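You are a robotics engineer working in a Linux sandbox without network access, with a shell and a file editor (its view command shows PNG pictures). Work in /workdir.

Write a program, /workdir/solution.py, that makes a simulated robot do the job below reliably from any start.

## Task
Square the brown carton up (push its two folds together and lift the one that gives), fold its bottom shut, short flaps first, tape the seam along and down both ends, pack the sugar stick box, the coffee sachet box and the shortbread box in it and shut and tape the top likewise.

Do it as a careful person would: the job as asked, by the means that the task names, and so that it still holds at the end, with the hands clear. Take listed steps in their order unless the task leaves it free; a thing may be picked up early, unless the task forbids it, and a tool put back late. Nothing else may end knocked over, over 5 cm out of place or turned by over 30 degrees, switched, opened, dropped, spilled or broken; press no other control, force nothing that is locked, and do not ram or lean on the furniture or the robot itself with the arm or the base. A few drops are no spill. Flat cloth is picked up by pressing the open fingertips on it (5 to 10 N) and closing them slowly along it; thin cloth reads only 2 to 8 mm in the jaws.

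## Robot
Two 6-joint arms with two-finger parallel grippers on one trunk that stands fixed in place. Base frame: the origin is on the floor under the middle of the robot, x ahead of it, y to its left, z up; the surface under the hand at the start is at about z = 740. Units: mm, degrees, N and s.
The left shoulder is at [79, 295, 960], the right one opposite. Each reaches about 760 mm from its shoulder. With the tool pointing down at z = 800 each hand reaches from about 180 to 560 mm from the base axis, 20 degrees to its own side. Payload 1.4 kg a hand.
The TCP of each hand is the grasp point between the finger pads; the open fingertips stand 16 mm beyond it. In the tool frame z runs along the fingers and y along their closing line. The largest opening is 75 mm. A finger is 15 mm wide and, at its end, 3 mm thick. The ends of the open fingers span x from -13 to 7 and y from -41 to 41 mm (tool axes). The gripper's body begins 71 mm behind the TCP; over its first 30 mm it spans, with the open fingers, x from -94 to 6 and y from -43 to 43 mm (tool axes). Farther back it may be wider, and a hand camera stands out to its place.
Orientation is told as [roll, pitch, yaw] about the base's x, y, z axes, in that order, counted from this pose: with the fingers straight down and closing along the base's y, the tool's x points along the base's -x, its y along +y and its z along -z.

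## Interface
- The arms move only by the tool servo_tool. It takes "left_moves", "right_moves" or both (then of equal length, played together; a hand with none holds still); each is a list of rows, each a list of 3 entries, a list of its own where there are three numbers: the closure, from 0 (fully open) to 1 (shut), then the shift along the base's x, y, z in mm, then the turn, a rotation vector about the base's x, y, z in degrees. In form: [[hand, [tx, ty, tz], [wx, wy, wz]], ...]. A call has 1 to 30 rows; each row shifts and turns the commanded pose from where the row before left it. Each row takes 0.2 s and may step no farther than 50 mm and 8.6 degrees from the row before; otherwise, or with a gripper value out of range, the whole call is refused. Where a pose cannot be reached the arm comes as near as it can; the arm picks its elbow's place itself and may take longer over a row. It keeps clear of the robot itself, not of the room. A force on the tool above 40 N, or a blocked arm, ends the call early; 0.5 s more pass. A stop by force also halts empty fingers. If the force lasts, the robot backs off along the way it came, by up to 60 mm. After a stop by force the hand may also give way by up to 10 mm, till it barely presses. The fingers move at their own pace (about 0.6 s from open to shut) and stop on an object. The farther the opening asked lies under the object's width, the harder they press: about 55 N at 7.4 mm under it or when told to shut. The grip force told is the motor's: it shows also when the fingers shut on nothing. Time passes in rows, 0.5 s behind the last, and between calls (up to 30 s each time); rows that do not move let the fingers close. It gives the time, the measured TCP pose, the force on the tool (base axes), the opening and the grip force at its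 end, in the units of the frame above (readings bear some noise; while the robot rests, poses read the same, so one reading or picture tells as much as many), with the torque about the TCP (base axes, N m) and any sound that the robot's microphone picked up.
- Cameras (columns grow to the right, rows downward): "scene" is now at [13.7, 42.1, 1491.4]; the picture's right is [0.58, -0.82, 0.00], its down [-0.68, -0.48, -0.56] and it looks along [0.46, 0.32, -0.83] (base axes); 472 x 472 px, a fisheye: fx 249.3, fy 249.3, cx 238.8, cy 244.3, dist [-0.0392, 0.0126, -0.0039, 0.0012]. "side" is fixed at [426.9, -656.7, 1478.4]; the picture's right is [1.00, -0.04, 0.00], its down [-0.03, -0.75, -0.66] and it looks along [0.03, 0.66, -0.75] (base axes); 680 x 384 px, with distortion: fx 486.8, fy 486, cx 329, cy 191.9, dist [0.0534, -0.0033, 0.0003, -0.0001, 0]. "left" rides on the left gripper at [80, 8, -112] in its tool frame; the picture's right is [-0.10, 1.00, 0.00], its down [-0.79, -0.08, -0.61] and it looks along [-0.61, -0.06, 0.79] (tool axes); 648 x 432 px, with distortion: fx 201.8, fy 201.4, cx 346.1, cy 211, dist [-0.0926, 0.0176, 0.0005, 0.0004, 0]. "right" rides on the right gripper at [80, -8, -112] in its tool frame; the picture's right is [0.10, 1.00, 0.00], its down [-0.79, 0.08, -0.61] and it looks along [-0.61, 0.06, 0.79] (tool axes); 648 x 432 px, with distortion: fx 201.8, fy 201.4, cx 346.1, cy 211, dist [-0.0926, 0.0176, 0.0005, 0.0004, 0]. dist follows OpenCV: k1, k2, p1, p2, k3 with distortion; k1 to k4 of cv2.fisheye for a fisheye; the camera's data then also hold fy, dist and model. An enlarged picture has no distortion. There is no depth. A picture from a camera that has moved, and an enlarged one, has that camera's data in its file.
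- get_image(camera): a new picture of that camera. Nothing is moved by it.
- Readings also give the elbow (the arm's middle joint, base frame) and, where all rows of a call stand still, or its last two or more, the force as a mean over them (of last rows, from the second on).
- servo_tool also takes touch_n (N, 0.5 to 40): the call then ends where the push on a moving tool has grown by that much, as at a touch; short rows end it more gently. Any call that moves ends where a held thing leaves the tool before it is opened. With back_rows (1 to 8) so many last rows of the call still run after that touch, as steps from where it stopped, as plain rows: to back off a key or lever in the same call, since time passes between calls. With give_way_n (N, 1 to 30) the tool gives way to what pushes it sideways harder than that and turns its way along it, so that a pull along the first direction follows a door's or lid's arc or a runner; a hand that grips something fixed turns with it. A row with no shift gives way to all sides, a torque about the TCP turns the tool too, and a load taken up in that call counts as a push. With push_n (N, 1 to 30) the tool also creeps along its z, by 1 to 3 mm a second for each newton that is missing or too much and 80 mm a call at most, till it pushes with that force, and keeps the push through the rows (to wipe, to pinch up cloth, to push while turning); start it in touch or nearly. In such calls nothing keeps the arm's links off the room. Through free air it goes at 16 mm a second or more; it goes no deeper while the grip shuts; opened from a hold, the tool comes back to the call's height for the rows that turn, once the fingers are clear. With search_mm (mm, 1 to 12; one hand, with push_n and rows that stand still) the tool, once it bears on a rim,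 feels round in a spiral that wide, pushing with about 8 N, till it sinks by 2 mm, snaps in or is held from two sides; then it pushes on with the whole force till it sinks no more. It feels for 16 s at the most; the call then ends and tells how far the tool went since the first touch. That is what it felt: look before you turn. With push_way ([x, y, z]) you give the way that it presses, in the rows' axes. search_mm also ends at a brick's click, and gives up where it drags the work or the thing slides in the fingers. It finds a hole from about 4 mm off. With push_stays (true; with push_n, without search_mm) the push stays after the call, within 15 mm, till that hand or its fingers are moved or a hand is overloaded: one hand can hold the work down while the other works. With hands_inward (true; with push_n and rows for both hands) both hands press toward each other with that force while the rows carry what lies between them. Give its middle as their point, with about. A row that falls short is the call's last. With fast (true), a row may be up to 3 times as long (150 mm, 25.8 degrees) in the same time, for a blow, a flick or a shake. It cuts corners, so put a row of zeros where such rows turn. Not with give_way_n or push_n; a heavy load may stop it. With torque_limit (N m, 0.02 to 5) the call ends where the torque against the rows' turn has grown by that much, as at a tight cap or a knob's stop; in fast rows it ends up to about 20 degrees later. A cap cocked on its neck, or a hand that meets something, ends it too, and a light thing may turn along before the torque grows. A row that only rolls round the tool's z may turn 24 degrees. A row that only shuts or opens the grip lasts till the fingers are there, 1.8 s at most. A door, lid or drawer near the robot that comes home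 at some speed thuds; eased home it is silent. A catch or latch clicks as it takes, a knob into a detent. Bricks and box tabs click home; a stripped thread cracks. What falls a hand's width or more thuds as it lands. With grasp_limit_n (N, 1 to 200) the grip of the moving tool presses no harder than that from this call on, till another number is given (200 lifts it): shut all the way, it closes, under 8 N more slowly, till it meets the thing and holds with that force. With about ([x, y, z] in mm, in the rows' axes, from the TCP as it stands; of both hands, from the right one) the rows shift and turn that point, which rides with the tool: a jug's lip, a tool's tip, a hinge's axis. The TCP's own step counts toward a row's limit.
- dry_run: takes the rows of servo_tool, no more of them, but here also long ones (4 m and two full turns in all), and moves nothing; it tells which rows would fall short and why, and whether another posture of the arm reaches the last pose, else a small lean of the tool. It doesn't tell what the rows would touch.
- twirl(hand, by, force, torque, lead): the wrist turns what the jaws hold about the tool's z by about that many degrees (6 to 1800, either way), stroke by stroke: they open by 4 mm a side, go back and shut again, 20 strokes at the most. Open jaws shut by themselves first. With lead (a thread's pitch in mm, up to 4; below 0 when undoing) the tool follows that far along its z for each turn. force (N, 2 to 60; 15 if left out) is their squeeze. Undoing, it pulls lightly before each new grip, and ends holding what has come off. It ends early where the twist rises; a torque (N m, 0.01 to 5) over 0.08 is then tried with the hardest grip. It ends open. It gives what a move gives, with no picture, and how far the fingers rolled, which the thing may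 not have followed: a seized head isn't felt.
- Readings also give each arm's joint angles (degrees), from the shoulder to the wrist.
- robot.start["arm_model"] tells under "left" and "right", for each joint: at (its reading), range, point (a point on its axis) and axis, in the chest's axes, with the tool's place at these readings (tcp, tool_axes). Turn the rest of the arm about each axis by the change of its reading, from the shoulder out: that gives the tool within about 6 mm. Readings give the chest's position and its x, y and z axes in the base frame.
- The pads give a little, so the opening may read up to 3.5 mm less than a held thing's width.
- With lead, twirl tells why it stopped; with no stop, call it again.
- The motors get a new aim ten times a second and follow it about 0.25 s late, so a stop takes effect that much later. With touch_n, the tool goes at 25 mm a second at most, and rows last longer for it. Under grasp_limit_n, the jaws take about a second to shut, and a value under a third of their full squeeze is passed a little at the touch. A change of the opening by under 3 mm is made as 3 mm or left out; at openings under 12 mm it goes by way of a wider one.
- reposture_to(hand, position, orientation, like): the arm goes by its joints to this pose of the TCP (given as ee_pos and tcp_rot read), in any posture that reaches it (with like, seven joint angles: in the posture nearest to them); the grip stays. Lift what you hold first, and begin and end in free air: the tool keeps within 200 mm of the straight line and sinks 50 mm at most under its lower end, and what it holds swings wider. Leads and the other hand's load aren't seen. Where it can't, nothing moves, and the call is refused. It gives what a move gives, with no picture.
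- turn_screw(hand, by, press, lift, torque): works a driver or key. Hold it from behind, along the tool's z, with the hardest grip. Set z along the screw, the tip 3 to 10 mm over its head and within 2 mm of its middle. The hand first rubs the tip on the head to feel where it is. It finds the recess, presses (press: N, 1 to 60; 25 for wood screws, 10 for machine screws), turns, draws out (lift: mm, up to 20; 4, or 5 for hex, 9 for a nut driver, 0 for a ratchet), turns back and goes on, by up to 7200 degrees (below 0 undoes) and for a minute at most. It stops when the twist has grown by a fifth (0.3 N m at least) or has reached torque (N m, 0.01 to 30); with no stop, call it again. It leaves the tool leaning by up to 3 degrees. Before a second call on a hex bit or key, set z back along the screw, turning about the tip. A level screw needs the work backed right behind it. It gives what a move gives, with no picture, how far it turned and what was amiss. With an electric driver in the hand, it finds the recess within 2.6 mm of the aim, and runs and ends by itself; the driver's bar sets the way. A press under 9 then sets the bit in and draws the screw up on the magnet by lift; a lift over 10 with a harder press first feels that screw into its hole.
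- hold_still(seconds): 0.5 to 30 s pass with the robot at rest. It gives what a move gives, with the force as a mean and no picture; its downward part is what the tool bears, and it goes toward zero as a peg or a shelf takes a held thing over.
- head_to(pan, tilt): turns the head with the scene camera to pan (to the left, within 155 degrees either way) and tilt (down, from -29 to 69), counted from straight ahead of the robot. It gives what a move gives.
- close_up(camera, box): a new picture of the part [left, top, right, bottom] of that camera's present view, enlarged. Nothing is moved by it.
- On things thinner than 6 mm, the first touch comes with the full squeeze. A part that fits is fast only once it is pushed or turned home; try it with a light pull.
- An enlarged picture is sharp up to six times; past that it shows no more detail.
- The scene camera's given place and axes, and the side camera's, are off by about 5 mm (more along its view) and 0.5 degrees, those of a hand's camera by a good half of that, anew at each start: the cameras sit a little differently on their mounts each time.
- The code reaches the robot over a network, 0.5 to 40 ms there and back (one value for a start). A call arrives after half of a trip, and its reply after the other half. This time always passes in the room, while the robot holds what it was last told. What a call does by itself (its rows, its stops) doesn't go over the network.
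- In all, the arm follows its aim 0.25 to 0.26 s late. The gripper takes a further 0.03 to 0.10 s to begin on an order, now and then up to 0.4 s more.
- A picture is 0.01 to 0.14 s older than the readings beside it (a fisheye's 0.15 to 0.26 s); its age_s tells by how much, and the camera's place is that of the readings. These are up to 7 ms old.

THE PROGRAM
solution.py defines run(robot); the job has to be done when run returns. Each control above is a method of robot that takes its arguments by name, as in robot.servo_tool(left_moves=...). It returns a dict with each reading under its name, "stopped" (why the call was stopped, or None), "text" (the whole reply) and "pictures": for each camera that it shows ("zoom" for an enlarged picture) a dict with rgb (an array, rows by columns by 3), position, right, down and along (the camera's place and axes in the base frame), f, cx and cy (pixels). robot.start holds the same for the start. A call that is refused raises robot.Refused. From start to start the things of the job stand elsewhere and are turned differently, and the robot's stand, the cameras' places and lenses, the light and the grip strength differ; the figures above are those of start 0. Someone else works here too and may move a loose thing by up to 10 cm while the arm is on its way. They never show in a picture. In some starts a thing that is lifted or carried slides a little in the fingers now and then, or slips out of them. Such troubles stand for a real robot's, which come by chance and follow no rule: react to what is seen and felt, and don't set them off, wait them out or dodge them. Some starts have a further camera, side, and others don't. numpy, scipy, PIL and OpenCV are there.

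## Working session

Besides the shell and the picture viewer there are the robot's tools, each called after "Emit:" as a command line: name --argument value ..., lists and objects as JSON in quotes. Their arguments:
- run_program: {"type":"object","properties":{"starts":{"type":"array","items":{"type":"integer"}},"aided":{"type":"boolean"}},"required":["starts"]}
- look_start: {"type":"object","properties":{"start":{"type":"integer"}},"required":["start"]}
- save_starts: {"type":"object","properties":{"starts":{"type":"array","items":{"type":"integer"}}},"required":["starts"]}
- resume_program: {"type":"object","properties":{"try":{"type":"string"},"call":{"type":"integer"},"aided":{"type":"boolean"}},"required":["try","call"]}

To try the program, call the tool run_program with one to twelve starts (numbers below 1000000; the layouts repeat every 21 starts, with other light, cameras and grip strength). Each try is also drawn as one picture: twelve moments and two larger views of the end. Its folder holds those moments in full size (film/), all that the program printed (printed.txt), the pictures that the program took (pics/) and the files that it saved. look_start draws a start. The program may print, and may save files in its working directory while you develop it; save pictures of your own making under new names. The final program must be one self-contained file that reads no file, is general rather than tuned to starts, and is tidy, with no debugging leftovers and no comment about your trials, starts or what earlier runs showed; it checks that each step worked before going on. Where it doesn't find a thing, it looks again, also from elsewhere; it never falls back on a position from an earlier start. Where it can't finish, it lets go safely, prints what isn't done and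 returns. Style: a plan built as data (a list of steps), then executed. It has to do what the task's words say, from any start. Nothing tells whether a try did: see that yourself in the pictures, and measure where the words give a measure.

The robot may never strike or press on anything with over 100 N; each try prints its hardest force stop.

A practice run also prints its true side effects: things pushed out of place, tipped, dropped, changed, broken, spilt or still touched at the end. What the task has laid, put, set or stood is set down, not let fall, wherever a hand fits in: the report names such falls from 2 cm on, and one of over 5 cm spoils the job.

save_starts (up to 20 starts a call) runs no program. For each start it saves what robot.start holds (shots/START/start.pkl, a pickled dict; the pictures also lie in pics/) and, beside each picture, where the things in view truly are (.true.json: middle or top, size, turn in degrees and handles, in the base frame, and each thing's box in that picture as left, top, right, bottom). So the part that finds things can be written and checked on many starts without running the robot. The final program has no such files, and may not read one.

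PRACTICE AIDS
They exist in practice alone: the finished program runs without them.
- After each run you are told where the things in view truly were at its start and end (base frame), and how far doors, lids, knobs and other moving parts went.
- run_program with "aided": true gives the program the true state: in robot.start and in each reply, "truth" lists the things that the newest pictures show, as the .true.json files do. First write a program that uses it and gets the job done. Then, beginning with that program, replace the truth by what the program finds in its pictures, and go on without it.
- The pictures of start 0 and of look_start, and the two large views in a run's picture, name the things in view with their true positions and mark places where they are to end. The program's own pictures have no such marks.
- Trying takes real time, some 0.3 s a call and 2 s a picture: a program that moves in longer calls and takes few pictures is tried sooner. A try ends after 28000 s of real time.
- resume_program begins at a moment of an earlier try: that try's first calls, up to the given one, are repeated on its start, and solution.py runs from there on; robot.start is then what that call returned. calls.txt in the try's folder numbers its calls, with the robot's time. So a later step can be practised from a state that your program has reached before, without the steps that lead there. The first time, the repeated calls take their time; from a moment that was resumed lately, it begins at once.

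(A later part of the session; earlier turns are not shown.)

```bash
cd /workdir; sed -n 420,950p src/e_job.py
```

```text
                        break
                    points = points + [point]
                    before, after = (np.linalg.norm((place - self.left.base)[:2]) for place in (box.centre, middle))
                    if len(points) > 3 and after < before - 15:
                        stretch = np.linalg.norm(points - arm.base, axis=1).max()
                        rated.append((max(after, 500) + max(stretch, 650) + 2 * len(points), arm, points))
            if not rated:
                raise Trouble(f'the {name} is out of reach')
            return min(rated, key=lambda option: option[0])[1:]

        def waiting(goods):
            arm, points = plan(goods)
            return {arm: dragging(arm, points[0] + 50 * Z)}

        arm, points = plan(self.approach(self.see_goods, waiting))
        shift = self.settle(arm, dragging(arm, points[0] + 25 * Z)) * [1, 1, 0]
        points = [point + shift for point in points]
        self.go(arm, dragging(arm, points[0] + 8 * Z), dragging(arm, points[0], -4 * Z), step=9)
        self.go(arm, *[dragging(arm, point, 1.5 * unit(point - last) - 4 * Z) for last, point in zip(points, points[1:])], step=12)
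        self.go(arm, dragging(arm, points[-1]), dragging(arm, points[-1] + 50 * Z))

    def tidy_goods(self):
        """Move the goods that are in the carton's way or out of reach."""
        for _ in range(12):
            goods = self.see_goods()
            astray = [name for name, box in goods.items() if not self.well_placed(box, self.others(name))]
            if not astray:
                return
            astray.sort(key=lambda name: np.linalg.norm(goods[name].centre - self.left.base))
            handy = [name for name in astray if self.best_grasp(goods[name], LEANS, self.others(name))]
            name, place = next(((name, place) for name in handy for place in self.free_places(name)), (None, None))
            if name:
                self.put_box(name, place, self.take_box(name, LEANS))
            elif handy == astray:
                raise Trouble(f'there is no room for the {astray[0]}')
            else:
                self.drag_nearer(next(name for name in astray if name not in handy))
            self.park()
        raise Trouble('the goods are not ready')

    def put_in(self, name):
        """Set a box down at the right end of the carton, clear of the left flap; gives the height at which its top then lies over the floor."""
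        left, (across, roll, under) = self.left, PACKING[name]
        self.take_box(name, [PACKING_LEAN])
        carton, size, floor = self.see_carton(), GOODS[name], self.packed.get(under, 0)
        top = floor + size[1] + size[2] - self.body.opening(left) - 2

        def over(u, n, t, roll=0.0):
            return left.eased(Pose(carton.at(u, n, t), rot(carton.a, roll) @ wedge(carton, 0, PACKING_LEAN)))

        depth = -SHORT_HINGE + BOARD / 2 + floor + size[2] - 8 + abs(roll) * .45
        entry = [over(5, 0, 195), over(15, 0, 140), over(30, 0, 100), over(36, across * .5, depth + 65, roll * .5)]
        self.travel(left, entry[0])
        self.go(left, *map(left.bearing, entry[1:]), step=14)
        self.set_box_down(over(38, across, depth, roll), 14 * carton.a)
        self.go(left, *[pose.gripping(left.pose.grip) for pose in entry[:0:-1]], over(5, 0, 175).gripping(left.pose.grip), step=16)
        self.park()
        return top

    def pack(self, name):
        top = GOODS[name][2]
        for _ in range(3):
            if self.eyes.shows_inside(self.see_carton(), name):
                self.packed[name] = top
                self.goods.pop(name, None)
                return
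            self.tidy_goods()
            top = self.put_in(name)
        raise Trouble(f'the {name} is not in the carton')

    def slide_carton(self):
        """Slide the flat carton to its place under a fingertip of each hand."""
        def fingers(carton, height=0.0, press=0.0, goal=None):
            poses = {}
            for arm in self.body.arms:
                point = carton.at(120 * arm.sign) * [1, 1, 0]
                pull = 0 * Z if goal is None else goal.at(120 * arm.sign) * [1, 1, 0] - point
                poses[arm] = dragging(arm, point + (TABLE + 11 + height) * Z, 4.5 * pull / max(np.linalg.norm(pull), 10) - press * Z)
            return poses

        for _ in range(4):
            if self.see_carton().near(self.squaring_place(), 16, 4):
                return
            carton = self.approach(self.see_carton, lambda carton: fingers(carton, 40))
            place = self.squaring_place()
            beyond = carton.between(place, 2)
            self.together([fingers(carton, 8), fingers(carton, 0, 8)], step=9)
            self.together([fingers(carton.between(place, k), 0, 8, beyond) for k in np.linspace(0, 1, 6)], step=10)
            self.together([fingers(place, 0, 8), fingers(place), fingers(place, 40)], step=12)
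            self.carton = place
        raise Trouble('the carton does not come to its place')

    def square_up(self):
        """Push the two folds together, lift the one that gives, and crease the tube well past square."""
        left, right = self.left, self.right

        def hands(carton):
            """Where the left fold is to be pushed to, the finger that stops it there, and the one by the right fold."""
            a, away = carton.a, np.cross(Z, carton.a)
            reach = LENGTH / 2 + WIDTH / 2 * cos_sin(carton.corner)[0]
            stop = carton.at(-reach - 14) * [1, 1, 0] + TABLE * Z
            upright = pointing(-Z, -away)
            leaning = left.eased(touching(stop - 3 * a, -Z, rot(away, -32) @ upright), TIP, 14).R
            return stop, touching(stop - 3 * a, -Z, leaning), touching(stop + (2 * reach + 36) * a, -Z, rot(away, -4) @ upright)

        def waiting(carton):
            _, backing, lifter = hands(carton)
            return {left: backing.shifted(35 * Z), right: lifter.shifted(35 * Z)}

        carton = self.approach(self.see_carton, waiting)
        a, away = carton.a, np.cross(Z, carton.a)
        stop, backing, lifter = hands(carton)
        R = lifter.R
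        self.move({left: [backing.shifted(8 * Z), backing.pushing(-4 * Z), backing.pushing(-14 * Z)],
                   right: [lifter.shifted(8 * Z), lifter.pushing(-3 * Z)]}, step=8)
        backing = replace(backing, p=self.body.measured(left).p)
        lifter = lifter.shifted((self.body.measured(right).p - lifter.p) * Z)
        self.go(right, lifter.shifted(1.5 * Z), lifter.shifted(1.5 * Z - 31 * a).pushing(-4 * a), step=7)
        lifter = replace(lifter, p=self.body.measured(right).p * [1, 1, 0] + lifter.p * Z)
        spot = np.array([0, 5, 4.0])
        hinge = lifter.p + R @ spot - (WIDTH + 7) * a - 8.5 * Z
        for force, lift in ((12, 10), (18, 15), (23, 19), (26, 23), (26, 33)):
            self.move({left: [backing.pushing(0.7 * force * a - 14 * Z)] * 3,
                       right: [lifter.shifted(lift * Z).pushing(-force * a, spot)] * 3}, step=10)

        def fold(angle):
            c, s = cos_sin(angle)
            return hinge + WIDTH * (a * c + Z * s)

        def squeeze(angle):
            return np.interp(angle, (15, 30, 45, 60, 90), (21, 14, 9, 5.5, 2.5))

        def raising(angle):
            axes = rot(a, np.interp(angle, (30, 90), (0, 26))) @ R
            return placed(fold(angle) + 2 * Z, axes, spot).pushing(unit(stop - fold(angle)) * squeeze(angle), spot)

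        def raise_fold(angles):
            self.move({left: [backing.pushing(0.7 * squeeze(angle) * a - min(14, 4 + squeeze(angle)) * Z) for angle in angles],
                       right: [raising(angle) for angle in angles]}, step=12)

        def creasing(angle, share, down, side):
            axes = rot(a, 26 + 6 * share) @ rot(away, -41 * share + max(0, angle - 90) / 4) @ R
            contact = spot + share * np.array([0, 1, -6])
            place = fold(angle) + BOARD * cos_sin(angle)[1] * a + 2 * Z
            return placed(place, axes, contact).pushing(-side * cos_sin(angle)[1] * a - down * Z, contact)

        raise_fold(range(15, 46, 3))
        if (self.body.measured(right).p - right.pose.p) @ a > 16:
            self.go(right, *[placed(fold(angle) + 25 * a, R, spot) for angle in (45, 30, 15, 5)], step=12)
            raise Trouble('the fold did not give')
        raise_fold(range(50, 91, 5))
        self.go(right, *[creasing(90, k, 2 + 6 * k * k, 2.5) for k in np.linspace(.1, 1, 10)], step=10)
        self.go(left, backing.shifted(10 * Z - 12 * a), backing.shifted(100 * Z - 60 * a), step=15)
        self.carton = replace(carton, corner=135.0).standing_at(stop + (LENGTH / 2 - 60) * a)
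        self.park(left)
        self.go(right, *[creasing(angle, 1, 8, 2.5) for angle in np.linspace(90, 140, 10)], step=10)
        self.body.wait(20)
        self.go(right, *[creasing(angle, 1, 3.5, 1) for angle in np.linspace(140, 95, 8)], step=10)
        self.go(right, right.pose.relaxed().shifted(40 * a + 50 * Z), step=12)
        self.carton = replace(carton, corner=92.0).standing_at(stop + LENGTH / 2 * a)
        self.park(right)
        if not 72 < self.see_carton().corner < 112:
            raise Trouble('the carton does not stay square')

    def lay_down(self):
        """Carry the taped carton between two fingertips and lay it with its open end toward the robot.

        Squeezed off its middle, a carton that stands with its shut end up swings over as it is lifted."""
        def squeezing(point, yaw, force=0.0, gap=0.0):
            poses = {}
            for arm, R in ((self.left, tilted(-70, 50, 30)), (self.right, tilted(*lookup(yaw, [(-80, 60, 45), (-47, 64, 57), (-33, 74, 57)]), 72))):
                inward = -arm.sign * toward(yaw)
                wall = point - (LENGTH / 2 + BOARD + gap) * inward
                poses[arm] = touching(wall, inward, arm.eased(placed(wall, R), TIP).R).pushing(force * (inward + Z / 15))
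            return poses

        def spot(carton):
            return carton.at(0, 50, 15) if carton.tip else carton.at(0, -50, -15)

        for _ in range(3):
            carton = self.see_carton()
            if carton.near(LYING_PLACE, 40, 10) if carton.tip else not carton.flaps['back']:
                return
            carton = self.approach(self.see_carton, lambda carton: squeezing(spot(carton), carton.yaw, 0, 40))
            goal = carton.tumbled()[0] if carton.flaps['back'] else carton
            goal = goal.between(LYING_PLACE, 1)
            start, end, away = spot(carton), spot(goal), np.cross(Z, goal.a)
            # share of the way, and how far above and short of the straight line
            stages = [(0, 20, 0), (1, 20, 0)] if carton.tip else [(0, 53, -5), (.3, 73, 3), (1, 62, 35), (1, 47, 25)]
            self.together([squeezing(start, carton.yaw, 0, 4), squeezing(start, carton.yaw, 10)], step=8)
            self.together([squeezing(start + (end - start) * share + above * Z - short * away, carton.between(goal, share).yaw, 10)
                           for share, above, short in stages + [(1, -3, 0)]], step=6)
            self.together([squeezing(end, goal.yaw), squeezing(end + 10 * Z, goal.yaw, 0, 40)], step=8)
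            self.carton = goal
            self.park()
        raise Trouble('the carton does not come to lie in its place')

    def hook_flap(self):
        """Raise the lying carton's upper flap on one finger until the jaws can shut on it; gives the carton then."""
        left, hooked = self.left, 20.0 if self.carton.floored else 35.0

        def tipped(carton, by):
            """The carton tipped about its far edge, and drawn a little nearer."""
            c, s = cos_sin(by)
            shift = np.cross(Z, carton.a) * (carton.foot * (1 - c) + (WIDTH / 2 + BOARD) * s - by / 2)
            return replace(carton, tip=90 - by).standing_at(carton.centre + shift)

        def under(carton, by):
            R = by_handle(tipped(carton, hooked)).R
            return Pose(by_handle(tipped(carton, by)).p + np.interp(by, (0, hooked), (-12, JAWS / 2 - 4)) * R[:, 1], R, OPEN)

        carton = self.approach(self.see_carton, lambda carton: {left: under(carton, 0).backed(70)})
        self.go(left, under(carton, 0).backed(65), *[under(carton, by) for by in np.linspace(0, hooked, 5)], step=14)
        pose = by_handle(tipped(carton, hooked))
        self.shut_on_flap(left, *[pose.shifted((1 - k) * (JAWS / 2 - 4) * pose.R[:, 1]).gripping(k) for k in np.linspace(.15, 1, 7)])
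        return tipped(carton, hooked)

    def take_handle(self):
        carton = self.approach(self.see_carton, lambda carton: {self.left: by_handle(carton).backed(75).gripping(OPEN)})
        self.take_flap(self.left, by_handle(carton))
        return carton

    def stand_up(self):
        """Take the lying carton by its upper flap and stand it with that end up."""
        left, pose = self.left, by_handle(self.see_carton())
        start = self.take_handle() if min(left.margin(pose), left.margin(pose.backed(75))) > 7 else self.hook_flap()
        end = start.between(PACKING_PLACE if start.floored else FOLDING_PLACE, 1)
        path = [by_handle(start.between(end, k)).shifted(22 * min(1, 4 * k) * Z).pushing(1.2 * Z) for k in np.linspace(0, 1, 9)[1:]]
        self.go(left, *path, step=20, turn=4)
        self.go(left, by_handle(end), step=8)
        self.leave_flap(left)
        self.carton = end
        self.park()
        if self.see_carton().tip:
            raise Trouble('the carton does not stand')

    def move_gun(self, goal):
        """Carry the gun low over the table to another place, unless it is there."""
        right, end = self.right, gun_grasp(goal, FROM_BEHIND)
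        for _ in range(3):
            if close_to(gun_grasp(self.see_gun(), FROM_BEHIND), end, 22, 12):
                return
            gun = self.approach(self.see_gun, lambda gun: {right: gun_grasp(gun, FROM_BEHIND).backed(80).gripping(OPEN)})
            self.gun_home = self.gun_home or gun
            self.take_gun(gun, FROM_BEHIND)
            self.go(right, right.bearing(right.pose.shifted(15 * Z)), right.bearing(end.shifted(15 * Z)), end, turn=5)
            self.leave_gun(goal)
            self.park()
        raise Trouble('the tape gun does not come to its place')

    def take_gun(self, gun, hold):
        right, pose = self.right, gun_grasp(gun, hold)
        self.go(right, pose.backed(70).gripping(OPEN), pose.gripping(OPEN))
        self.go(right, pose.gripping(HALF), pose, grasp_limit_n=200)
        if not 17 < self.body.opening(right) < 28:
            raise Trouble('the right hand has not got the gun')
        right.load = np.c_[in_hand(GUN_BALLS[:, :3], hold), GUN_BALLS[:, 3]]
        right.weight, right.mass_centre, self.gun = GUN_WEIGHT, in_hand(GUN_MASS, hold), None
        self.gun_hold = hold

    def leave_gun(self, place):
        right, pose = self.right, self.right.pose.relaxed().gripping(0.2)
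        self.go(right, pose, pose, right.eased(pose.shifted(80 * Z)))
        right.unload()
        self.gun = place

    def gun_stand(self):
        return on_table(max(455, self.room.front + 145), -422, 55, GUN_SIZE)

    def lay_gun_ready(self):
        self.move_gun(self.gun_stand())
        self.gun_home = self.gun_home or self.gun

    def put_gun_back(self):
        self.move_gun(self.gun_home)

    def spread_long_flaps(self):
        """Bend the long flaps a little outward, as one that leans in bars the short ones."""
        left, right = self.left, self.right
        carton = self.bring_to_fold()
        self.go(right, by_right_flap(carton).pushing(-6 * Z))
        for side in ('back', 'front'):
            grasp = partial(by_handle, carton, side=side)
            if self.idle(left):
                self.travel(left, grasp().backed(75).gripping(OPEN))
                self.take_flap(left, grasp())
            self.bend(left, grasp, 0, -20)
            self.body.wait(5)
            self.bend(left, grasp, -20, -4)
            self.leave_flap(left)
        self.leave_flap(right)
        self.park()

    def bring_to_fold(self):
        """Draw the carton to its place by the back flap, and take the right flap as well."""
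        left, right = self.left, self.right
        self.carton = replace(self.take_handle().between(FOLDING_PLACE, 1), corner=90.0)
        self.go(left, by_handle(self.carton), step=10, turn=3)
        self.settle(left, by_handle(self.carton))
        carton = self.carton = replace(self.see_carton(), corner=90.0)
        if carton.tip or not carton.near(FOLDING_PLACE, 35, 10):
            raise Trouble('the carton does not come to its place')
        self.go(left, by_handle(carton, -4))
        self.travel(right, by_right_flap(carton).backed(75).gripping(OPEN))
        self.take_flap(right, by_right_flap(carton))
        return carton

    def fold_left_flap(self):
        """Bend the left flap in so far that it stays shut, while the right hand holds the carton by the right one."""
        left, right = self.left, self.right
        carton = self.bring_to_fold()
        self.bend(right, lambda angle: by_right_flap(carton, angle), 0, 22)
        carton.flaps = dict(carton.flaps, right=22.0)
        self.leave_flap(left)
        self.travel(left, on_left_flap(carton, 0, 0, 35))
        carton.flaps['left'] = 146.0
        self.push_flap(left, partial(on_left_flap, carton), 0, 146)
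        self.body.wait(15)
        self.go(left, *[on_left_flap(carton, angle, 0, 4) for angle in np.linspace(146, 80, 5)],
                on_left_flap(carton, 60, 0, 30), on_left_flap(carton, 30, 0, 50), step=12)
        carton.flaps['left'] = 86.0

    def fold_right_flap(self):
        """Hold the right flap down until the front flap has come over it."""
        left, right = self.left, self.right
        carton = self.see_carton() if self.idle(right) else self.carton
        if carton.flaps['front']:
            return
        self.travel(left, by_long_flap(carton, 'front').backed(75).gripping(OPEN))
        self.take_flap(left, by_long_flap(carton, 'front'))
        if not self.idle(right):
            self.bend(right, lambda angle: by_right_flap(carton, angle), 22, 10)
            self.leave_flap(right, 60)
        carton.flaps['right'] = 10.0
        self.travel(right, on_right_flap(carton, 10, 0, 28))
        carton.flaps['right'] = 98.0
        self.push_flap(right, partial(on_right_flap, carton), 10, 98)
        self.body.wait(8)
        self.bend(left, lambda angle: by_long_flap(carton, 'front', angle), 0, 32)
        self.go(right, on_right_flap(carton, 90, 0, 4), right.eased(on_right_flap(carton, 90).shifted(85 * Z), TIP), step=15)
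        carton.flaps['right'] = 86.0
        self.crease('front', 32)

    def press_front_flap(self, brace):
        right, carton = self.right, self.carton
        carton.flaps['front'] = 37.0
        self.travel(right, on_front_flap(carton, 36, 0, 30))
        carton.flaps['front'] = 90.0
        self.push_flap(right, partial(on_front_flap, carton), 36, 90, brace)
        self.go(right, on_front_flap(carton, 90, 12), step=8)

    def fold_long_flaps(self):
        """Turn the carton for taping, press the front flap down with the right hand, and crease the back one."""
        left = self.left
        if self.carton.flaps['back']:
            return
        carton = self.approach(self.see_carton, lambda carton: {left: by_long_flap(carton, 'back').backed(75).gripping(OPEN)})
        self.take_flap(left, by_long_flap(carton, 'back'))
        self.carton = carton.between(TAPING_PLACE, 1)
        self.go(left, by_long_flap(self.carton, 'back'), step=10, turn=2)
        self.press_front_flap(BRACE)
        self.crease('back', 0)

    def hold_flaps_shut(self):
        """Press the back flap down beside the front one, and level the left hand on both by feeling each."""
        left, right, carton = self.left, self.right, self.see_carton()
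        carton.flaps['back'] = 37.0
        if self.idle(right):
            self.press_front_flap(0)
        self.travel(left, on_back_flap(carton, 36, 0, 22))
        carton.flaps['back'] = 90.0
        shift = self.push_flap(left, partial(on_back_flap, carton), 36, 90, 0) * [1, 1, 0]

        def fingertips(pitch):
            self.go(left, left.firmly(over_both_flaps(carton, pitch).shifted(shift), -22 * Z), turn=4)
            hand = self.body.measured(left)
            return [(hand.p + hand.R @ (TIP + side * 26 * Y) - carton.on_top())[2] for side in (1, -1)]

        far, near = fingertips(-9)[0], fingertips(7)[1]
        print('   tips', round(far, 1), round(near, 1))
        if max(far, near) > 25 or abs(far - near) > 12:
            raise Trouble('the long flaps do not shut')
        fingertips(far - near - 1.3)
        self.go(right, on_front_flap(carton, 80, 0, 20), on_front_flap(carton, 60, 0, 40), step=25)

    def roller(self, u, above, lean, force=0 * Z, across=0.0):
        """The right hand's pose that has the gun's roller at a place by the carton's top."""
        across = across - lookup(lean, WRIST_GIVE)[0] + (0, 6, -6)[self.strokes % 3]
        (spot, hold), point = self.gun_in_hand, self.carton.on_top(u, across, above) + self.offset + self.trim
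        poses = [placed(point, hanging(-self.carton.a, lean + more) @ hold, spot) for more in range(0, 14, 2)]
        pose = next((pose for pose in poses if self.right.margin(pose) > 8), poses[-1])
        return self.right.bearing(pose).pushing(force, spot)

    def draw(self, *stages, step=8):
        """Lead the roller through stages. Where it strays, trim the aim; where it bears on the carton, note the surface."""
        self.go(self.right, *[self.roller(*stage) for stage in stages], step=step)
        hand, pose = self.body.measured(self.right), self.right.pose
        error = pose.p - self.trim - hand.p + (pose.R - hand.R) @ self.gun_in_hand[0]
        if np.linalg.norm(error) > 35:
            raise Trouble('the tape gun is held back')
        push = unit(stages[-1][3]) if np.any(stages[-1][3:4]) else 0 * Z
        self.offset = self.offset - push * (error @ push)
        self.trim = self.trim + 0.8 * (error - push * (error @ push))
        return np.linalg.norm(error)

    def bring_roller(self, *stages):
        """Draw through the air, until the roller is really at the last stage."""
        for _ in range(4):
            if self.draw(*stages) < 3.5:
                return
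            stages = stages[-1:]

    def lift_gun(self):
        """Take the gun, and find how it sits in the fingers by setting its roller on the top, off the seam."""
        right = self.right
        gun = self.approach(self.see_gun, lambda gun: {right: gun_grasp(gun, FROM_AHEAD).backed(80).gripping(OPEN)})
        self.take_gun(gun, FROM_AHEAD)
        self.go(right, *[right.bearing(right.pose.shifted(height * Z)) for height in (40, 90)])
        self.gun_in_hand = in_hand(GUN_ROLLER, FROM_AHEAD), FROM_AHEAD
        self.offset = self.trim = 0 * Z
        self.travel(right, self.roller(85, 50, 12, across=-48))
        self.go(right, self.roller(85, 25, 12, across=-48), self.roller(85, 2, 12, -2 * Z, -48), step=7)
        self.body.wait(1)
        hand, (spot, hold) = self.body.measured(right), self.gun_in_hand
        seen = self.eyes.roller(hand, hand.p + hand.R @ spot, hand.R @ hold.T, self.see_carton().on_top(above=ROLLER_RADIUS)[2])
        if seen is None:
            raise Trouble('the roller is not to be seen on the carton')
        point, axes = seen
        if np.linalg.norm(point - hand.p - hand.R @ spot) > 42:
            raise Trouble('the gun has slid in the fingers')
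        self.gun_in_hand = hand.R.T @ (point - hand.p), axes.T @ hand.R
        self.go(right, self.roller(90, 35, 12, across=-40), self.roller(175, 35, 0), self.roller(170, -50, -22))

    def tape_seam(self):
        """Draw tape up the right end, along the seam and down the left end."""
        left, carton, draw = self.left, self.carton, self.draw
        a, n, end = carton.a, carton.n, LENGTH / 2 + BOARD + ROLLER_RADIUS
        for side in (0, 7, -7, 14, -14):
            self.bring_roller((end + 14, -50, -22, 0 * Z, side))
            self.bring_roller((end + 10, -45, -22, 0 * Z, side))
            self.body.sounds = ''
            draw((end, -44, -22, 0 * Z, side), (end, -43, -22, -5 * a, side), step=5)
            draw((end, -30, -22, -6 * a, side), step=4)
            if 'rip' in self.body.sounds:
                break
            draw((end + 14, -34, -22, 0 * Z, side))
        else:
            raise Trouble('the tape does not take')
        for height in (-56, -30, -10):
            draw((end, height, -22, -5.5 * a, side), step=4)
        self.go(self.right, self.roller(end, 8, -22, -5 * a, side), self.roller(end, 22, -22, -4 * a, side), step=5)
        self.bring_roller((100, 30, -10), (104, 24, 18))
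        draw((104, 8, 18), (104, 8, 18), (104, 12, 18, -2 * Z), (104, 12, 18, -6 * Z), step=5)
        draw((114, 12, 18, -6 * Z), step=4)
        draw((82, 12, 18, -6 * Z), step=4)
        draw((52, 12, 20, -6 * Z), step=4)
        lifted = left.pose.relaxed().shifted(8 * Z)
        hold = placed(carton.on_top(-30, 68, 3), tilted(carton.yaw - 45, 52, -45))
        self.go(left, lifted, lifted, lifted.shifted(-35 * a), lifted.shifted(40 * n - 70 * a + 20 * Z).gripping(HALF),
                hold.shifted(70 * n - 60 * a + 35 * Z), hold.shifted(20 * n + 35 * Z), hold.shifted(15 * Z),
                left.firmly(hold, -22 * Z), step=25)
        self.see_carton()
        draw((-36, 12, 35, -6 * Z), step=4)
        draw((-100, 12, 46, -6 * Z), step=4)
        draw((-117, 12, 48, -6 * Z), step=4)
        self.bring_roller((-118, 18, 50), (-end - 14, 20, 52))
        self.bring_roller((-end - 12, -12, 54))
        draw((-end, -12, 54), (-end, -12, 54, 5.2 * a))
        draw((-end, -32, 54, 5.2 * a), step=4)
        draw((-end, -52, 54, 5.2 * a), step=4)
        self.go(self.right, self.roller(-end, -50, 35, 3 * a), turn=3)
        draw((-end - 30, -50, 35))
        self.go(left, hold.shifted(15 * Z), hold.shifted(70 * n - 60 * a + 35 * Z))
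        self.park(left)

    def rest_gun(self):
        right, stand = self.right, self.gun_stand()
        if len(right.load):
            pose = gun_grasp(stand, self.gun_hold)
            self.travel(right, pose.shifted(90 * Z))
            self.go(right, right.bearing(pose.shifted(25 * Z)), pose.shifted(2 * Z), step=15)
            self.leave_gun(stand)
        self.park(right)

    def check_tape(self):
        bare = self.eyes.bare_seam(self.see_carton())
        self.strokes = self.strokes + 1 if bare else 0
        if bare:
            raise Trouble(f'{bare} mm of the seam are bare')


# ---------------------------------------------------------------- the plan

@dataclass(eq=False)
class Step:
    """Something to do, and the steps that lead up to it again after trouble."""
    name: str
    action: Callable
    lead_up: list = field(default_factory=list)


def shutting(end):
    """The steps that fold and tape one end of the carton."""
    ready = Step('lay the tape gun ready', Job.lay_gun_ready)
    hold = Step(f'hold the {end} shut', Job.hold_flaps_shut)
    lift = Step(f'take the tape gun to the {end}', Job.lift_gun, [ready, hold])
    tape = Step(f'tape the {end}', Job.tape_seam, [ready, hold, lift])
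    rest = Step(f'lay the tape gun beside the {end}', Job.rest_gun)
    return [ready,
            Step(f'fold the left {end} flap', Job.fold_left_flap, [Step(f'spread the long {end} flaps', Job.spread_long_flaps)]),
            Step(f'fold the right {end} flap', Job.fold_right_flap),
            Step(f'fold the long {end} flaps', Job.fold_long_flaps),
            hold, lift, tape, rest,
            Step(f'see that the {end} is taped', Job.check_tape, [ready, hold, lift, tape, rest])]


CLEARING = [Step('set the goods ready', Job.tidy_goods), Step('slide the carton into place', Job.slide_carton)]
TIPPING = Step('tip the carton over', Job.lay_down)
PLAN = [
    Step('look round', Job.survey),
    *[Step(f'calibrate the {side} hand', partial(Job.calibrate_hand, side=side)) for side in POSTURES],
    *CLEARING,
    Step('square the carton up', Job.square_up, CLEARING),
    Step('stand the carton bottom up', Job.stand_up),
    *shutting('bottom'),
    TIPPING,
    Step('stand the carton top up', Job.stand_up, [TIPPING]),
    *[Step(f'pack the {name}', partial(Job.pack, name=name)) for name in GOODS],
    *shutting('top'),
    Step('put the tape gun back', Job.put_gun_back),
]
```

```bash
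cd /workdir; cat src/d_eyes.py src/f_run.py
```

```text
# ---------------------------------------------------------------- seeing

# log(red / green) and log(green / blue) of each material, less those of the table's wood
COLOURS = {'wood': (0, 0), 'card': (.08, .09), 'grey': (-.12, -.23), 'blue': (-.5, -.62), 'green': (-.55, .13),
           'red': (.65, -.13), 'orange': (.27, .52)}
GOODS_COLOURS = dict(zip(GOODS, ('blue', 'red', 'green')))
WHOLE_TABLE = on_table(530, -70, 0, (620, 1250, 10))
GOODS_SIDE = on_table(520, 150, 0, (660, 900, 60))
SHELF_EDGES = (-77.5, 163.5), 432.0, 857.0


def climb(score, start, steps, rounds=200):
    """The parameters near a start at which a score is highest, and that score."""
    simplex = np.asarray(start, float) + np.r_[np.zeros((1, len(steps))), np.diag(steps)]
    best = minimize(lambda p: -score(p), start, method='Nelder-Mead',
                    options=dict(initial_simplex=simplex, xatol=.25, fatol=np.inf, maxfev=rounds))
    return best.x, -best.fun


@dataclass
class Room:
    front: float
    left: float
    fixtures: list


class View:
    """An enlarged picture of the head camera, and the material that each of its pixels shows."""

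    def __init__(self, picture, mount, wood=None, balls=()):
        self.given = picture['position'], np.c_[picture['right'], picture['down'], picture['along']]
        self.middle, self.focal = np.array([picture['cx'], picture['cy']]), picture['f']
        red, green, blue = cv2.split(np.log(cv2.GaussianBlur(picture['rgb'].astype(np.float32), (0, 0), 1.1) + 3))
        self.light, self.tone = green, np.dstack([red - green, green - blue])
        self.wood, self.balls = wood, balls
        self.remount(mount)

    def remount(self, mount):
        """Allow for the camera's shift and turn on its mount."""
        position, axes = self.given
        self.position, self.axes = position + axes @ mount[:3], axes @ turned(mount[3:])

    def take_wood(self, mask):
        """Take the table's colour, which all other colours are told against."""
        self.wood = np.r_[np.median(self.tone[mask], 0), np.median(self.light[mask])]
        return self.wood

    def pixels(self, points):
        local = (points - self.position) @ self.axes
        return self.middle + self.focal * local[..., :2] / local[..., 2:]

    def ahead(self, solids):
        """What lies of some solids before the camera."""
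        parts = [solid[(solid - self.position) @ self.axes[:, 2] > 40] for solid in solids]
        return [part for part in parts if len(part)]

    def at_height(self, pixels, z):
        rays = np.insert((pixels - self.middle) / self.focal, 2, 1, -1) @ self.axes.T
        return self.position + rays * (z - self.position[2]) / rays[..., 2:]

    def sample(self, image, points):
        return cv2.remap(image.astype(np.float32), self.pixels(points).astype(np.float32), None, cv2.INTER_LINEAR)

    def cover(self, solids):
        """The pixels that convex solids, each given by its corners, take up."""
        mask = np.zeros(self.light.shape, np.uint8)
        for solid in solids:
            cv2.fillConvexPoly(mask, cv2.convexHull((self.pixels(solid) * 16).astype(np.int32)), 1, shift=4)
        return mask

    @cached_property
    def material(self):
        return np.argmin([((self.tone - self.wood[:2] - colour) ** 2).sum(2) for colour in COLOURS.values()], 0)

    def shows(self, *materials):
        return np.isin(self.material, [list(COLOURS).index(name) for name in materials])

    def dark(self):
        return self.shows('grey', 'wood') & (self.light < self.wood[2] - .55)

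    def paper(self):
        """The pixels that show white paper and the drawings on it."""
        white = self.shows('grey') & (self.light > self.wood[2] - .1) & ~self.hidden
        return cv2.morphologyEx(np.uint8(white), cv2.MORPH_CLOSE, np.ones((int(self.focal / 14) | 1,) * 2)) > 0

    @cached_property
    def hidden(self):
        """The pixels that show the robot's arms."""
        near = np.zeros(self.light.shape, np.uint8)
        for ball in self.balls:
            depth = (ball[:3] - self.position) @ self.axes[:, 2]
            if depth > 40:
                cv2.circle(near, self.pixels(ball[:3]).astype(int), int(1.25 * (ball[3] + 12) * self.focal / depth), 1, -1)
        return cv2.dilate(near & (self.shows('grey') | self.dark()), np.ones((5, 5))) > 0

    def cardness(self):
        """From -1 on wood to 1 on card, which is a little redder for its yellowness."""
        redness = np.clip((self.tone - self.wood[:2]) @ [1, -.45] / .019 - 1, -1, 1)
        redness = np.where(self.light < self.wood[2] - .6, np.maximum(redness, 0), redness)
        return np.select([self.hidden, self.shows('grey'), self.shows('wood', 'card') & ~self.paper()], [0, -1, redness], 0)

    def colouring(self, *materials):
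        """1 on these materials and the print on them, 0 on grey and on the arms, and -1 elsewhere."""
        colour = np.array(COLOURS[materials[0]])
        faint = self.shows('wood', 'card', 'orange') & ((self.tone - self.wood[:2]) @ colour > .3 * colour @ colour)
        mask = cv2.morphologyEx(np.uint8(self.shows(*materials) | faint), cv2.MORPH_CLOSE, np.ones((7, 7)))
        return np.select([mask > 0, self.shows('grey') | self.hidden], [1.0, 0], -1)

    def total(self, evidence, solids):
        mask = self.cover(solids)
        return cv2.mean(evidence, mask)[0] * cv2.countNonZero(mask)

    def patches(self, mask, z, most=3):
        """The middles and headings, at a height, of the largest patches of a mask that lie over the table."""
        mask = cv2.morphologyEx(mask.astype(np.uint8), cv2.MORPH_CLOSE, np.ones((3, 3)))
        outlines = cv2.findContours(cv2.morphologyEx(mask, cv2.MORPH_OPEN, np.ones((5, 5))), cv2.RETR_EXTERNAL, cv2.CHAIN_APPROX_NONE)[0]
        found = []
        for outline in sorted(outlines, key=cv2.contourArea, reverse=True):
            middle, sides, angle = cv2.minAreaRect(self.at_height(outline[:, 0], z)[:, :2].astype(np.float32))
            if WHOLE_TABLE.distance(np.array([*middle, TABLE])) < 60:
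                found.append([*middle, angle + 90 * (sides[0] < sides[1])])
        return found[:most]

    def fit(self, evidence, outline, starts, steps, guess=None):
        """The parameters at which an outline covers the most evidence, and that evidence; None if it is too little.

        A guess stands as long as the picture shows nothing against it."""
        stake = 0 if guess is None else .006 * self.cover(outline(guess)).sum()

        def score(parameters):
            stray = 0 if guess is None else min(np.linalg.norm(np.subtract(parameters, guess) / steps), 6)
            return self.total(evidence, outline(parameters)) - stake * stray

        tries = [climb(score, start, 2 * np.array(steps), 20 * len(steps)) for start in starts + [guess] if start is not None]
        if not tries:
            return None, 0
        best, total = climb(score, max(tries, key=lambda found: found[1])[0], steps)
        area = self.cover(outline(best)).sum()
        if total > .15 * area:
            return best, total
        if guess is not None and self.total(1.0 * self.hidden, outline(guess)) > .5 * area and score(guess) > -.05 * area:
            return guess, 0
        return None, 0

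    def hand_error(self, hand, things, guess, reach):
        """A better guess at the error of the hand with this camera, and its covariance.

        It is told from the evidence within some reach of the things' outlines."""
        position, axes = self.given

        def seen_with(error):
            self.position, self.axes = hand.p + error[:3] + turned(error[3:]) @ (position - hand.p), turned(error[3:]) @ axes
            return self

        certainty, pull = np.diag(np.repeat([30.0, 8], 3) ** -2), np.zeros(6)
        for evidence, solids in things:
            corners, mask = np.concatenate(solids), seen_with(guess).cover(solids)
            rim = np.nonzero(cv2.morphologyEx(mask, cv2.MORPH_GRADIENT, np.ones((3, 3))))
            mask = np.float32(mask) * 2 - 1
            soft, sure, wrong = (cv2.blur(image, (2 * reach + 1,) * 2) for image in (mask, abs(evidence), evidence - abs(evidence) * mask))
            pixels, rise = np.c_[rim[::-1]], np.c_[tuple(cv2.Scharr(soft, -1, *way)[rim] for way in ((1, 0), (0, 1)))] * sure[rim][:, None] / 32
            points = self.at_height(pixels, corners[:, 2].mean())
            slopes = np.array([((seen_with(guess + step).pixels(points) - pixels) * rise).sum(1) for step in np.eye(6)]) * reach / 50
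            # a thing's own place is only known so well
            sway = np.r_[np.eye(3, 6), np.c_[np.cross(np.eye(3), hand.p - corners.mean(0)), np.degrees(np.eye(3))] / corners.std(0).max()]
            trusted = np.linalg.solve(np.eye(6) + slopes @ slopes.T @ sway.T @ sway * 2, slopes)
            certainty, pull = certainty + trusted @ slopes.T, pull + trusted @ wrong[rim] * reach / 50
        return guess - np.linalg.solve(certainty, pull), np.linalg.inv(certainty)


class Eyes:
    """Finds things by laying their outlines over the head camera's pictures."""

    def __init__(self, body):
        self.body, self.mount = body, np.zeros(6)
        self.wide = self.wood = None

    def face(self, pan):
        self.body.call('head_to', pan=pan, tilt=52)
        self.wide = self.body.call('get_image', camera='scene')['pictures']['scene']

    def look(self, points):
        """An enlarged picture that takes in some points."""
        wide = self.wide
        local = (points - wide['position']) @ np.c_[wide['right'], wide['down'], wide['along']]
        flat = local[:, :2] / local[:, 2:]
        corners = (flat.min(0) + flat.max(0)) / 2 + np.array([[-1], [1]]) * max(np.ptp(flat, axis=0).max() / 2, .17)
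        off = np.linalg.norm(corners, axis=1, keepdims=True)
        box = np.clip([wide['cx'], wide['cy']] + wide['f'] * corners * np.arctan(off) / off, 0, len(wide['rgb']) - 1)
        picture = self.body.call('close_up', camera='scene', box=box.astype(int).ravel().tolist())['pictures']['zoom']
        return View(picture, self.mount, self.wood, self.body.balls())

    def learn_wood(self):
        patch = on_table(500, 200, 0, (260, 460, 1)).points()
        view = self.look(patch)
        self.wood = view.take_wood(view.cover([patch]) > 0)

    def calibrate(self):
        """Find how the camera sits on its mount from the edges of the robot's own shelf."""
        (rear, front), half, top = SHELF_EDGES
        sightings = []
        for side in (-1, 1):
            view = self.look(np.array([[x, y * side, top] for x in (rear - 30, front + 30) for y in (80, half + 30)]))
            lengthwise, crosswise = np.outer(np.arange(90, half - 25, 6), side * Y), np.outer(np.arange(rear + 20, front - 15, 3), X)
            for outward, reach, places in ((X, front, lengthwise), (-X, -rear, lengthwise), (side * Y, half, crosswise)):
                lines = places[:, None] + top * Z + (reach + np.arange(-34, 34, .5))[:, None] * outward
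                rise = cv2.GaussianBlur(np.gradient(view.sample(view.light + 2 * view.tone[..., 1], lines), axis=1), (5, 3), 0)
                rise = cv2.GaussianBlur(rise, (0, 1), 3)
                peaks = (rise > .022) & (rise == cv2.dilate(rise, np.ones((1, 9))))
                rows, at = np.arange(len(lines)), peaks.argmax(1)
                plain = at > 10
                sightings.append((view, outward, reach, view.pixels(lines[rows, at][plain])))

        def misfit(mount):
            errors = list(mount / [4, 4, 8, .4, .4, .4])
            for view, outward, reach, pixels in sightings:
                view.remount(mount)
                errors += [np.median(half) / 1.5 for half in np.array_split(view.at_height(pixels, top) @ outward - reach, 2) if len(half) > 5]
            return errors

        self.mount = least_squares(misfit, np.zeros(6), loss='soft_l1', f_scale=2).x

    def hand_view(self, arm):
        """What a hand's camera sees, free of distortion."""
        picture = self.body.call('get_image', camera=arm.side)['pictures'][arm.side]
        lens = np.array([[picture['f'], 0, picture['cx']], [0, picture['fy'], picture['cy']], [0, 0, 1]])
        maps = cv2.initUndistortRectifyMap(lens, np.array(picture['dist']), None, np.array([[300, 0, 420], [0, 300, 300], [0, 0, 1.0]]),
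                                           (840, 600), cv2.CV_32F)
        return View(dict(picture, rgb=cv2.remap(picture['rgb'], *maps, cv2.INTER_CUBIC), f=300, cx=420, cy=300), np.zeros(6))

    @staticmethod
    def calibrate_hand(arm, views, hands, carton, goods, gun):
        """Find an arm's errors from where its camera saw the things lie; gives how well their outlines then fit."""
        spots = on_table(480, 0, 0, (260, 800, 0)).points(16)
        spots = spots[np.min([box.distance(spots) for box in [gun, *goods.values(), *carton.panels()]], 0) > 30, None]
        wood = np.median(np.concatenate([np.dstack([view.tone, view.light])[view.cover(view.ahead(spots)) > 0] for view in views]), 0)
        fingers = cv2.dilate(np.uint8(np.percentile([view.light for view in views], 75, 0) < wood[2] - .45), np.ones((7, 7))) > 0
        sights, postures = [], [arm.inverse(hand) for hand in hands]
        for view in views:
            view.wood, view.hidden = wood, fingers
            things = [(view.cardness(), [panel.points(5) for panel in carton.panels()]),
                      (view.colouring('red', 'orange'), gun_outline(gun.centre, gun.axes)),
                      *[(view.colouring(GOODS_COLOURS[name]), [box.points()]) for name, box in goods.items()]]
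            sights.append([(np.float32(evidence * ~fingers), view.ahead(solids)) for evidence, solids in things if view.ahead(solids)])
        for reach in np.repeat([32, 16, 8, 4], 4):
            arm.learn(postures, *zip(*[view.hand_error(hand, things, arm.error(q), reach)
                                       for view, hand, things, q in zip(views, hands, sights, postures)]))
        return np.divide(*np.sum([[view.total(evidence, solids), view.total(abs(evidence), solids)]
                                  for view, things in zip(views, sights) for evidence, solids in things], 0))

    def room(self):
        """The table's front and left edges, and the leaflet that stands on it."""
        view = self.look(on_table(560, 50, 0, (760, 1200, 10)).points())

        def extent(start, way, along):
            grid = start + np.arange(0, 300, 4)[:, None, None] * way + along[None]
            wooden = view.shows('wood', 'card') & (view.light > self.wood[2] - .3)
            return start + 4 * way * np.argmax(np.r_[view.sample(wooden, grid).mean(1) < .3, True])

        front = extent(np.array([420, 0, TABLE]), -X, np.outer(np.arange(-400, 400, 10), Y))[0]
        left = extent(np.array([front, 330, TABLE]), Y, np.outer(np.arange(40, 300, 5), X))[1]
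        xs, ys = np.arange(560, 900, 10), np.arange(-550, 400, 10)
        white = view.sample(view.paper(), np.stack(np.broadcast_arrays(xs[:, None], ys[None], TABLE), -1)) > .5
        hits = np.argwhere(cv2.morphologyEx(white.astype(np.uint8), cv2.MORPH_OPEN, np.ones((1, 25))))
        if not len(hits):
            return Room(front, left, [])
        hits = hits[hits[:, 0] < hits[0, 0] + 12]
        near, low, high = xs[hits[0, 0]], ys[hits[:, 1].min()], ys[hits[:, 1].max()]
        return Room(front, left, [on_table(near + 70, (low + high) / 2, 0, (150, high - low + 20, 210))])

    def carton(self, guess, anywhere):
        """The carton, which is flat if there is no guess. An open one may have been tipped over or stood up."""
        view = self.look((WHOLE_TABLE if anywhere else on_table(guess.x, guess.y, 0, (480, 480, 180))).points())
        evidence, tape, found = view.cardness(), 1.0 * view.shows('orange'), []
        kinds = [guess, *guess.tumbled()] if guess else [Carton(0, 0, -90, 90, 2)]
        for kind in kinds:
            in_sight = not kind.tip or not view.total(1.0 * view.hidden, [panel.points() for panel in kind.panels()])
            names = ['x', 'y', 'yaw'] + ['corner'] * (kind.corner > 30 and not kind.floored and not kind.flaps['front'] and in_sight)

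            def posed(parameters):
                return replace(kind, **dict(zip(names, map(float, parameters))))

            patches = view.patches(evidence > 0, kind.centre[2], 1)
            if kind.corner < 30:
                starts = [[x, y, wrapped(yaw + 90, 180) - 90] for x, y, yaw in patches]
            else:
                starts = [[x, y, kind.yaw + turn, 90][:len(names)] for x, y, _ in patches for turn in (0, -35, 35)]
            best, total = view.fit(evidence, lambda p: [panel.points() for panel in posed(p).panels()], starts,
                                   (6, 6, 3, 4)[:len(names)], [getattr(kind, name) for name in names] if kind is guess else None)
            if best is not None:
                found.append((total + 10 * view.total(tape, posed(best).tape()), posed(best)))
        return max(found, key=lambda option: option[0])[1] if found else None

    def bare_seam(self, carton):
        """How much of the seam, along the top and down the left end, shows no tape."""
        view = self.look(on_table(carton.x, carton.y, carton.yaw, (LENGTH + 40, WIDTH + 40, 2 * (carton.centre[2] - TABLE) + 50)).points())
        spots = [(u, 0) for u in range(-110, 111, 10)] + [(-LENGTH / 2 - BOARD, -down) for down in range(10, 51, 10)]

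        def redness(offsets):
            return np.median(view.sample(view.tone[..., 0], np.array([[carton.on_top(u, n, t) for n in offsets] for u, t in spots])), 1)

        print('   tint', (100 * (redness(range(-10, 11, 2)) - redness((-60, -55, -50, 50, 55, 60)))).round())
        return 10 * int((redness(range(-10, 11, 2)) < redness((-60, -55, -50, 50, 55, 60)) + .06).sum())

    def shows_inside(self, carton, name):
        """Whether a box is to be seen through the open top of the carton."""
        mouth = Box(carton.at(t=LONG_HINGE + FLAP), carton.axes, np.array([LENGTH, WIDTH, 0]) * .9).points()
        view = self.look(np.r_[mouth, mouth - 100 * Z])
        area = view.cover([on_table(carton.x, carton.y, carton.yaw, (*GOODS[name][:2], 0)).points()]).sum()
        print('   inside', name, round(view.total(1.0 * view.shows(GOODS_COLOURS[name]), [mouth]) / area, 2))
        return view.total(1.0 * view.shows(GOODS_COLOURS[name]), [mouth]) > .15 * area

    def goods(self, guesses, carton, anywhere):
        """The named boxes, lying on the table, if all of them are found. The carton may hide them."""
        view = self.look(GOODS_SIDE.points() if anywhere else
                         np.concatenate([on_table(*box.centre[:2], 0, (340, 340, 40)).points() for box in guesses.values()]))
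        view.hidden |= view.cover([panel.points() for panel in carton.panels()]) > 0
        goods, side = {}, view.cover([GOODS_SIDE.points()])
        for name, guess in guesses.items():
            evidence, size = view.colouring(GOODS_COLOURS[name]) * side, GOODS[name]
            best, _ = view.fit(evidence, lambda p: [on_table(*p, size).points()], view.patches(evidence > 0, TABLE + size[2] / 2),
                               (3, 3, 4), guess and place_of(guess))
            if best is None:
                return None
            goods[name] = on_table(*best, size)
        return goods

    def gun(self, guess, anywhere):
        """The gun, lying on the table."""
        view = self.look((WHOLE_TABLE if anywhere else on_table(*guess.centre[:2], 0, (440, 440, 50))).points())
        evidence = view.colouring('red', 'orange')

        def outline(parameters):
            gun = on_table(*parameters, GUN_SIZE)
            return gun_outline(gun.centre, gun.axes)

        starts = [[*(np.array([x, y, 0]) - rot(Z, yaw) @ GUN_ROLL)[:2], yaw]
                  for x, y, _ in view.patches(view.shows('orange'), TABLE + GUN_SIZE[2] / 2) for yaw in range(-180, 180, 20)]
        starts.sort(key=lambda start: -view.total(evidence, outline(start)))
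        best, _ = view.fit(evidence, outline, starts[:3], (4, 4, 4), guess and place_of(guess))
        return None if best is None else on_table(*best, GUN_SIZE)

    def roller(self, hand, point, axes, height):
        """The place of the held gun's roller, known to be at a height, and the gun's axes."""
        view = self.look(np.array([point - 80 * Z, hand.p + 50 * Z]))
        stroke = np.zeros((201, 201), np.uint8)
        half = np.subtract(*view.pixels(np.array([point, point + 40 * Z]))).astype(int)
        cv2.line(stroke, 100 - half, 100 + half, 1)
        # closing along the gun bridges the gleam on the tape
        framed = np.pad(view.colouring('red', 'orange'), 100, constant_values=-1)
        evidence = cv2.morphologyEx(framed, cv2.MORPH_CLOSE, stroke)[100:-100, 100:-100]

        def posed(p):
            return np.array([p[0], p[1], height]), turned(p[2:]) @ axes

        def outline(p):
            place, turned_axes = posed(p)
            return gun_outline(place - turned_axes @ GUN_ROLLER, turned_axes)

        def score(p):
            place, turned_axes = posed(p)
            stray = (place + turned_axes @ (GUN_GRIP - GUN_ROLLER) - hand.p) @ turned_axes / [10, 4, 8]
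            return view.total(evidence, outline(p)) - 40 * (stray @ stray + ((p[2:] / [5, 5, 2]) ** 2).sum())

        best = np.r_[point[:2], 0, 0, 0]
        for step in (8, 4, 2):
            best, total = climb(score, best, step * np.array([1, 1, .4, .4, .4]), 300)
        return posed(best) if total > .25 * view.cover(outline(best)).sum() else None
TRIES = 5


def run(robot):
    job, steps, troubles = Job(robot), list(PLAN), Counter()
    while steps:
        step = steps[0]
        try:
            step.action(job)
            del steps[0]
        except Trouble as trouble:
            print(f'Could not {step.name}: {trouble}.')
            job.let_go()
            troubles[step] += 1
            if troubles[step] == TRIES:
                print('Not done:', ', '.join(step.name for step in dict.fromkeys(steps)) + '.')
                return
            steps[:0] = step.lead_up
    print('The carton is packed and taped.')
```

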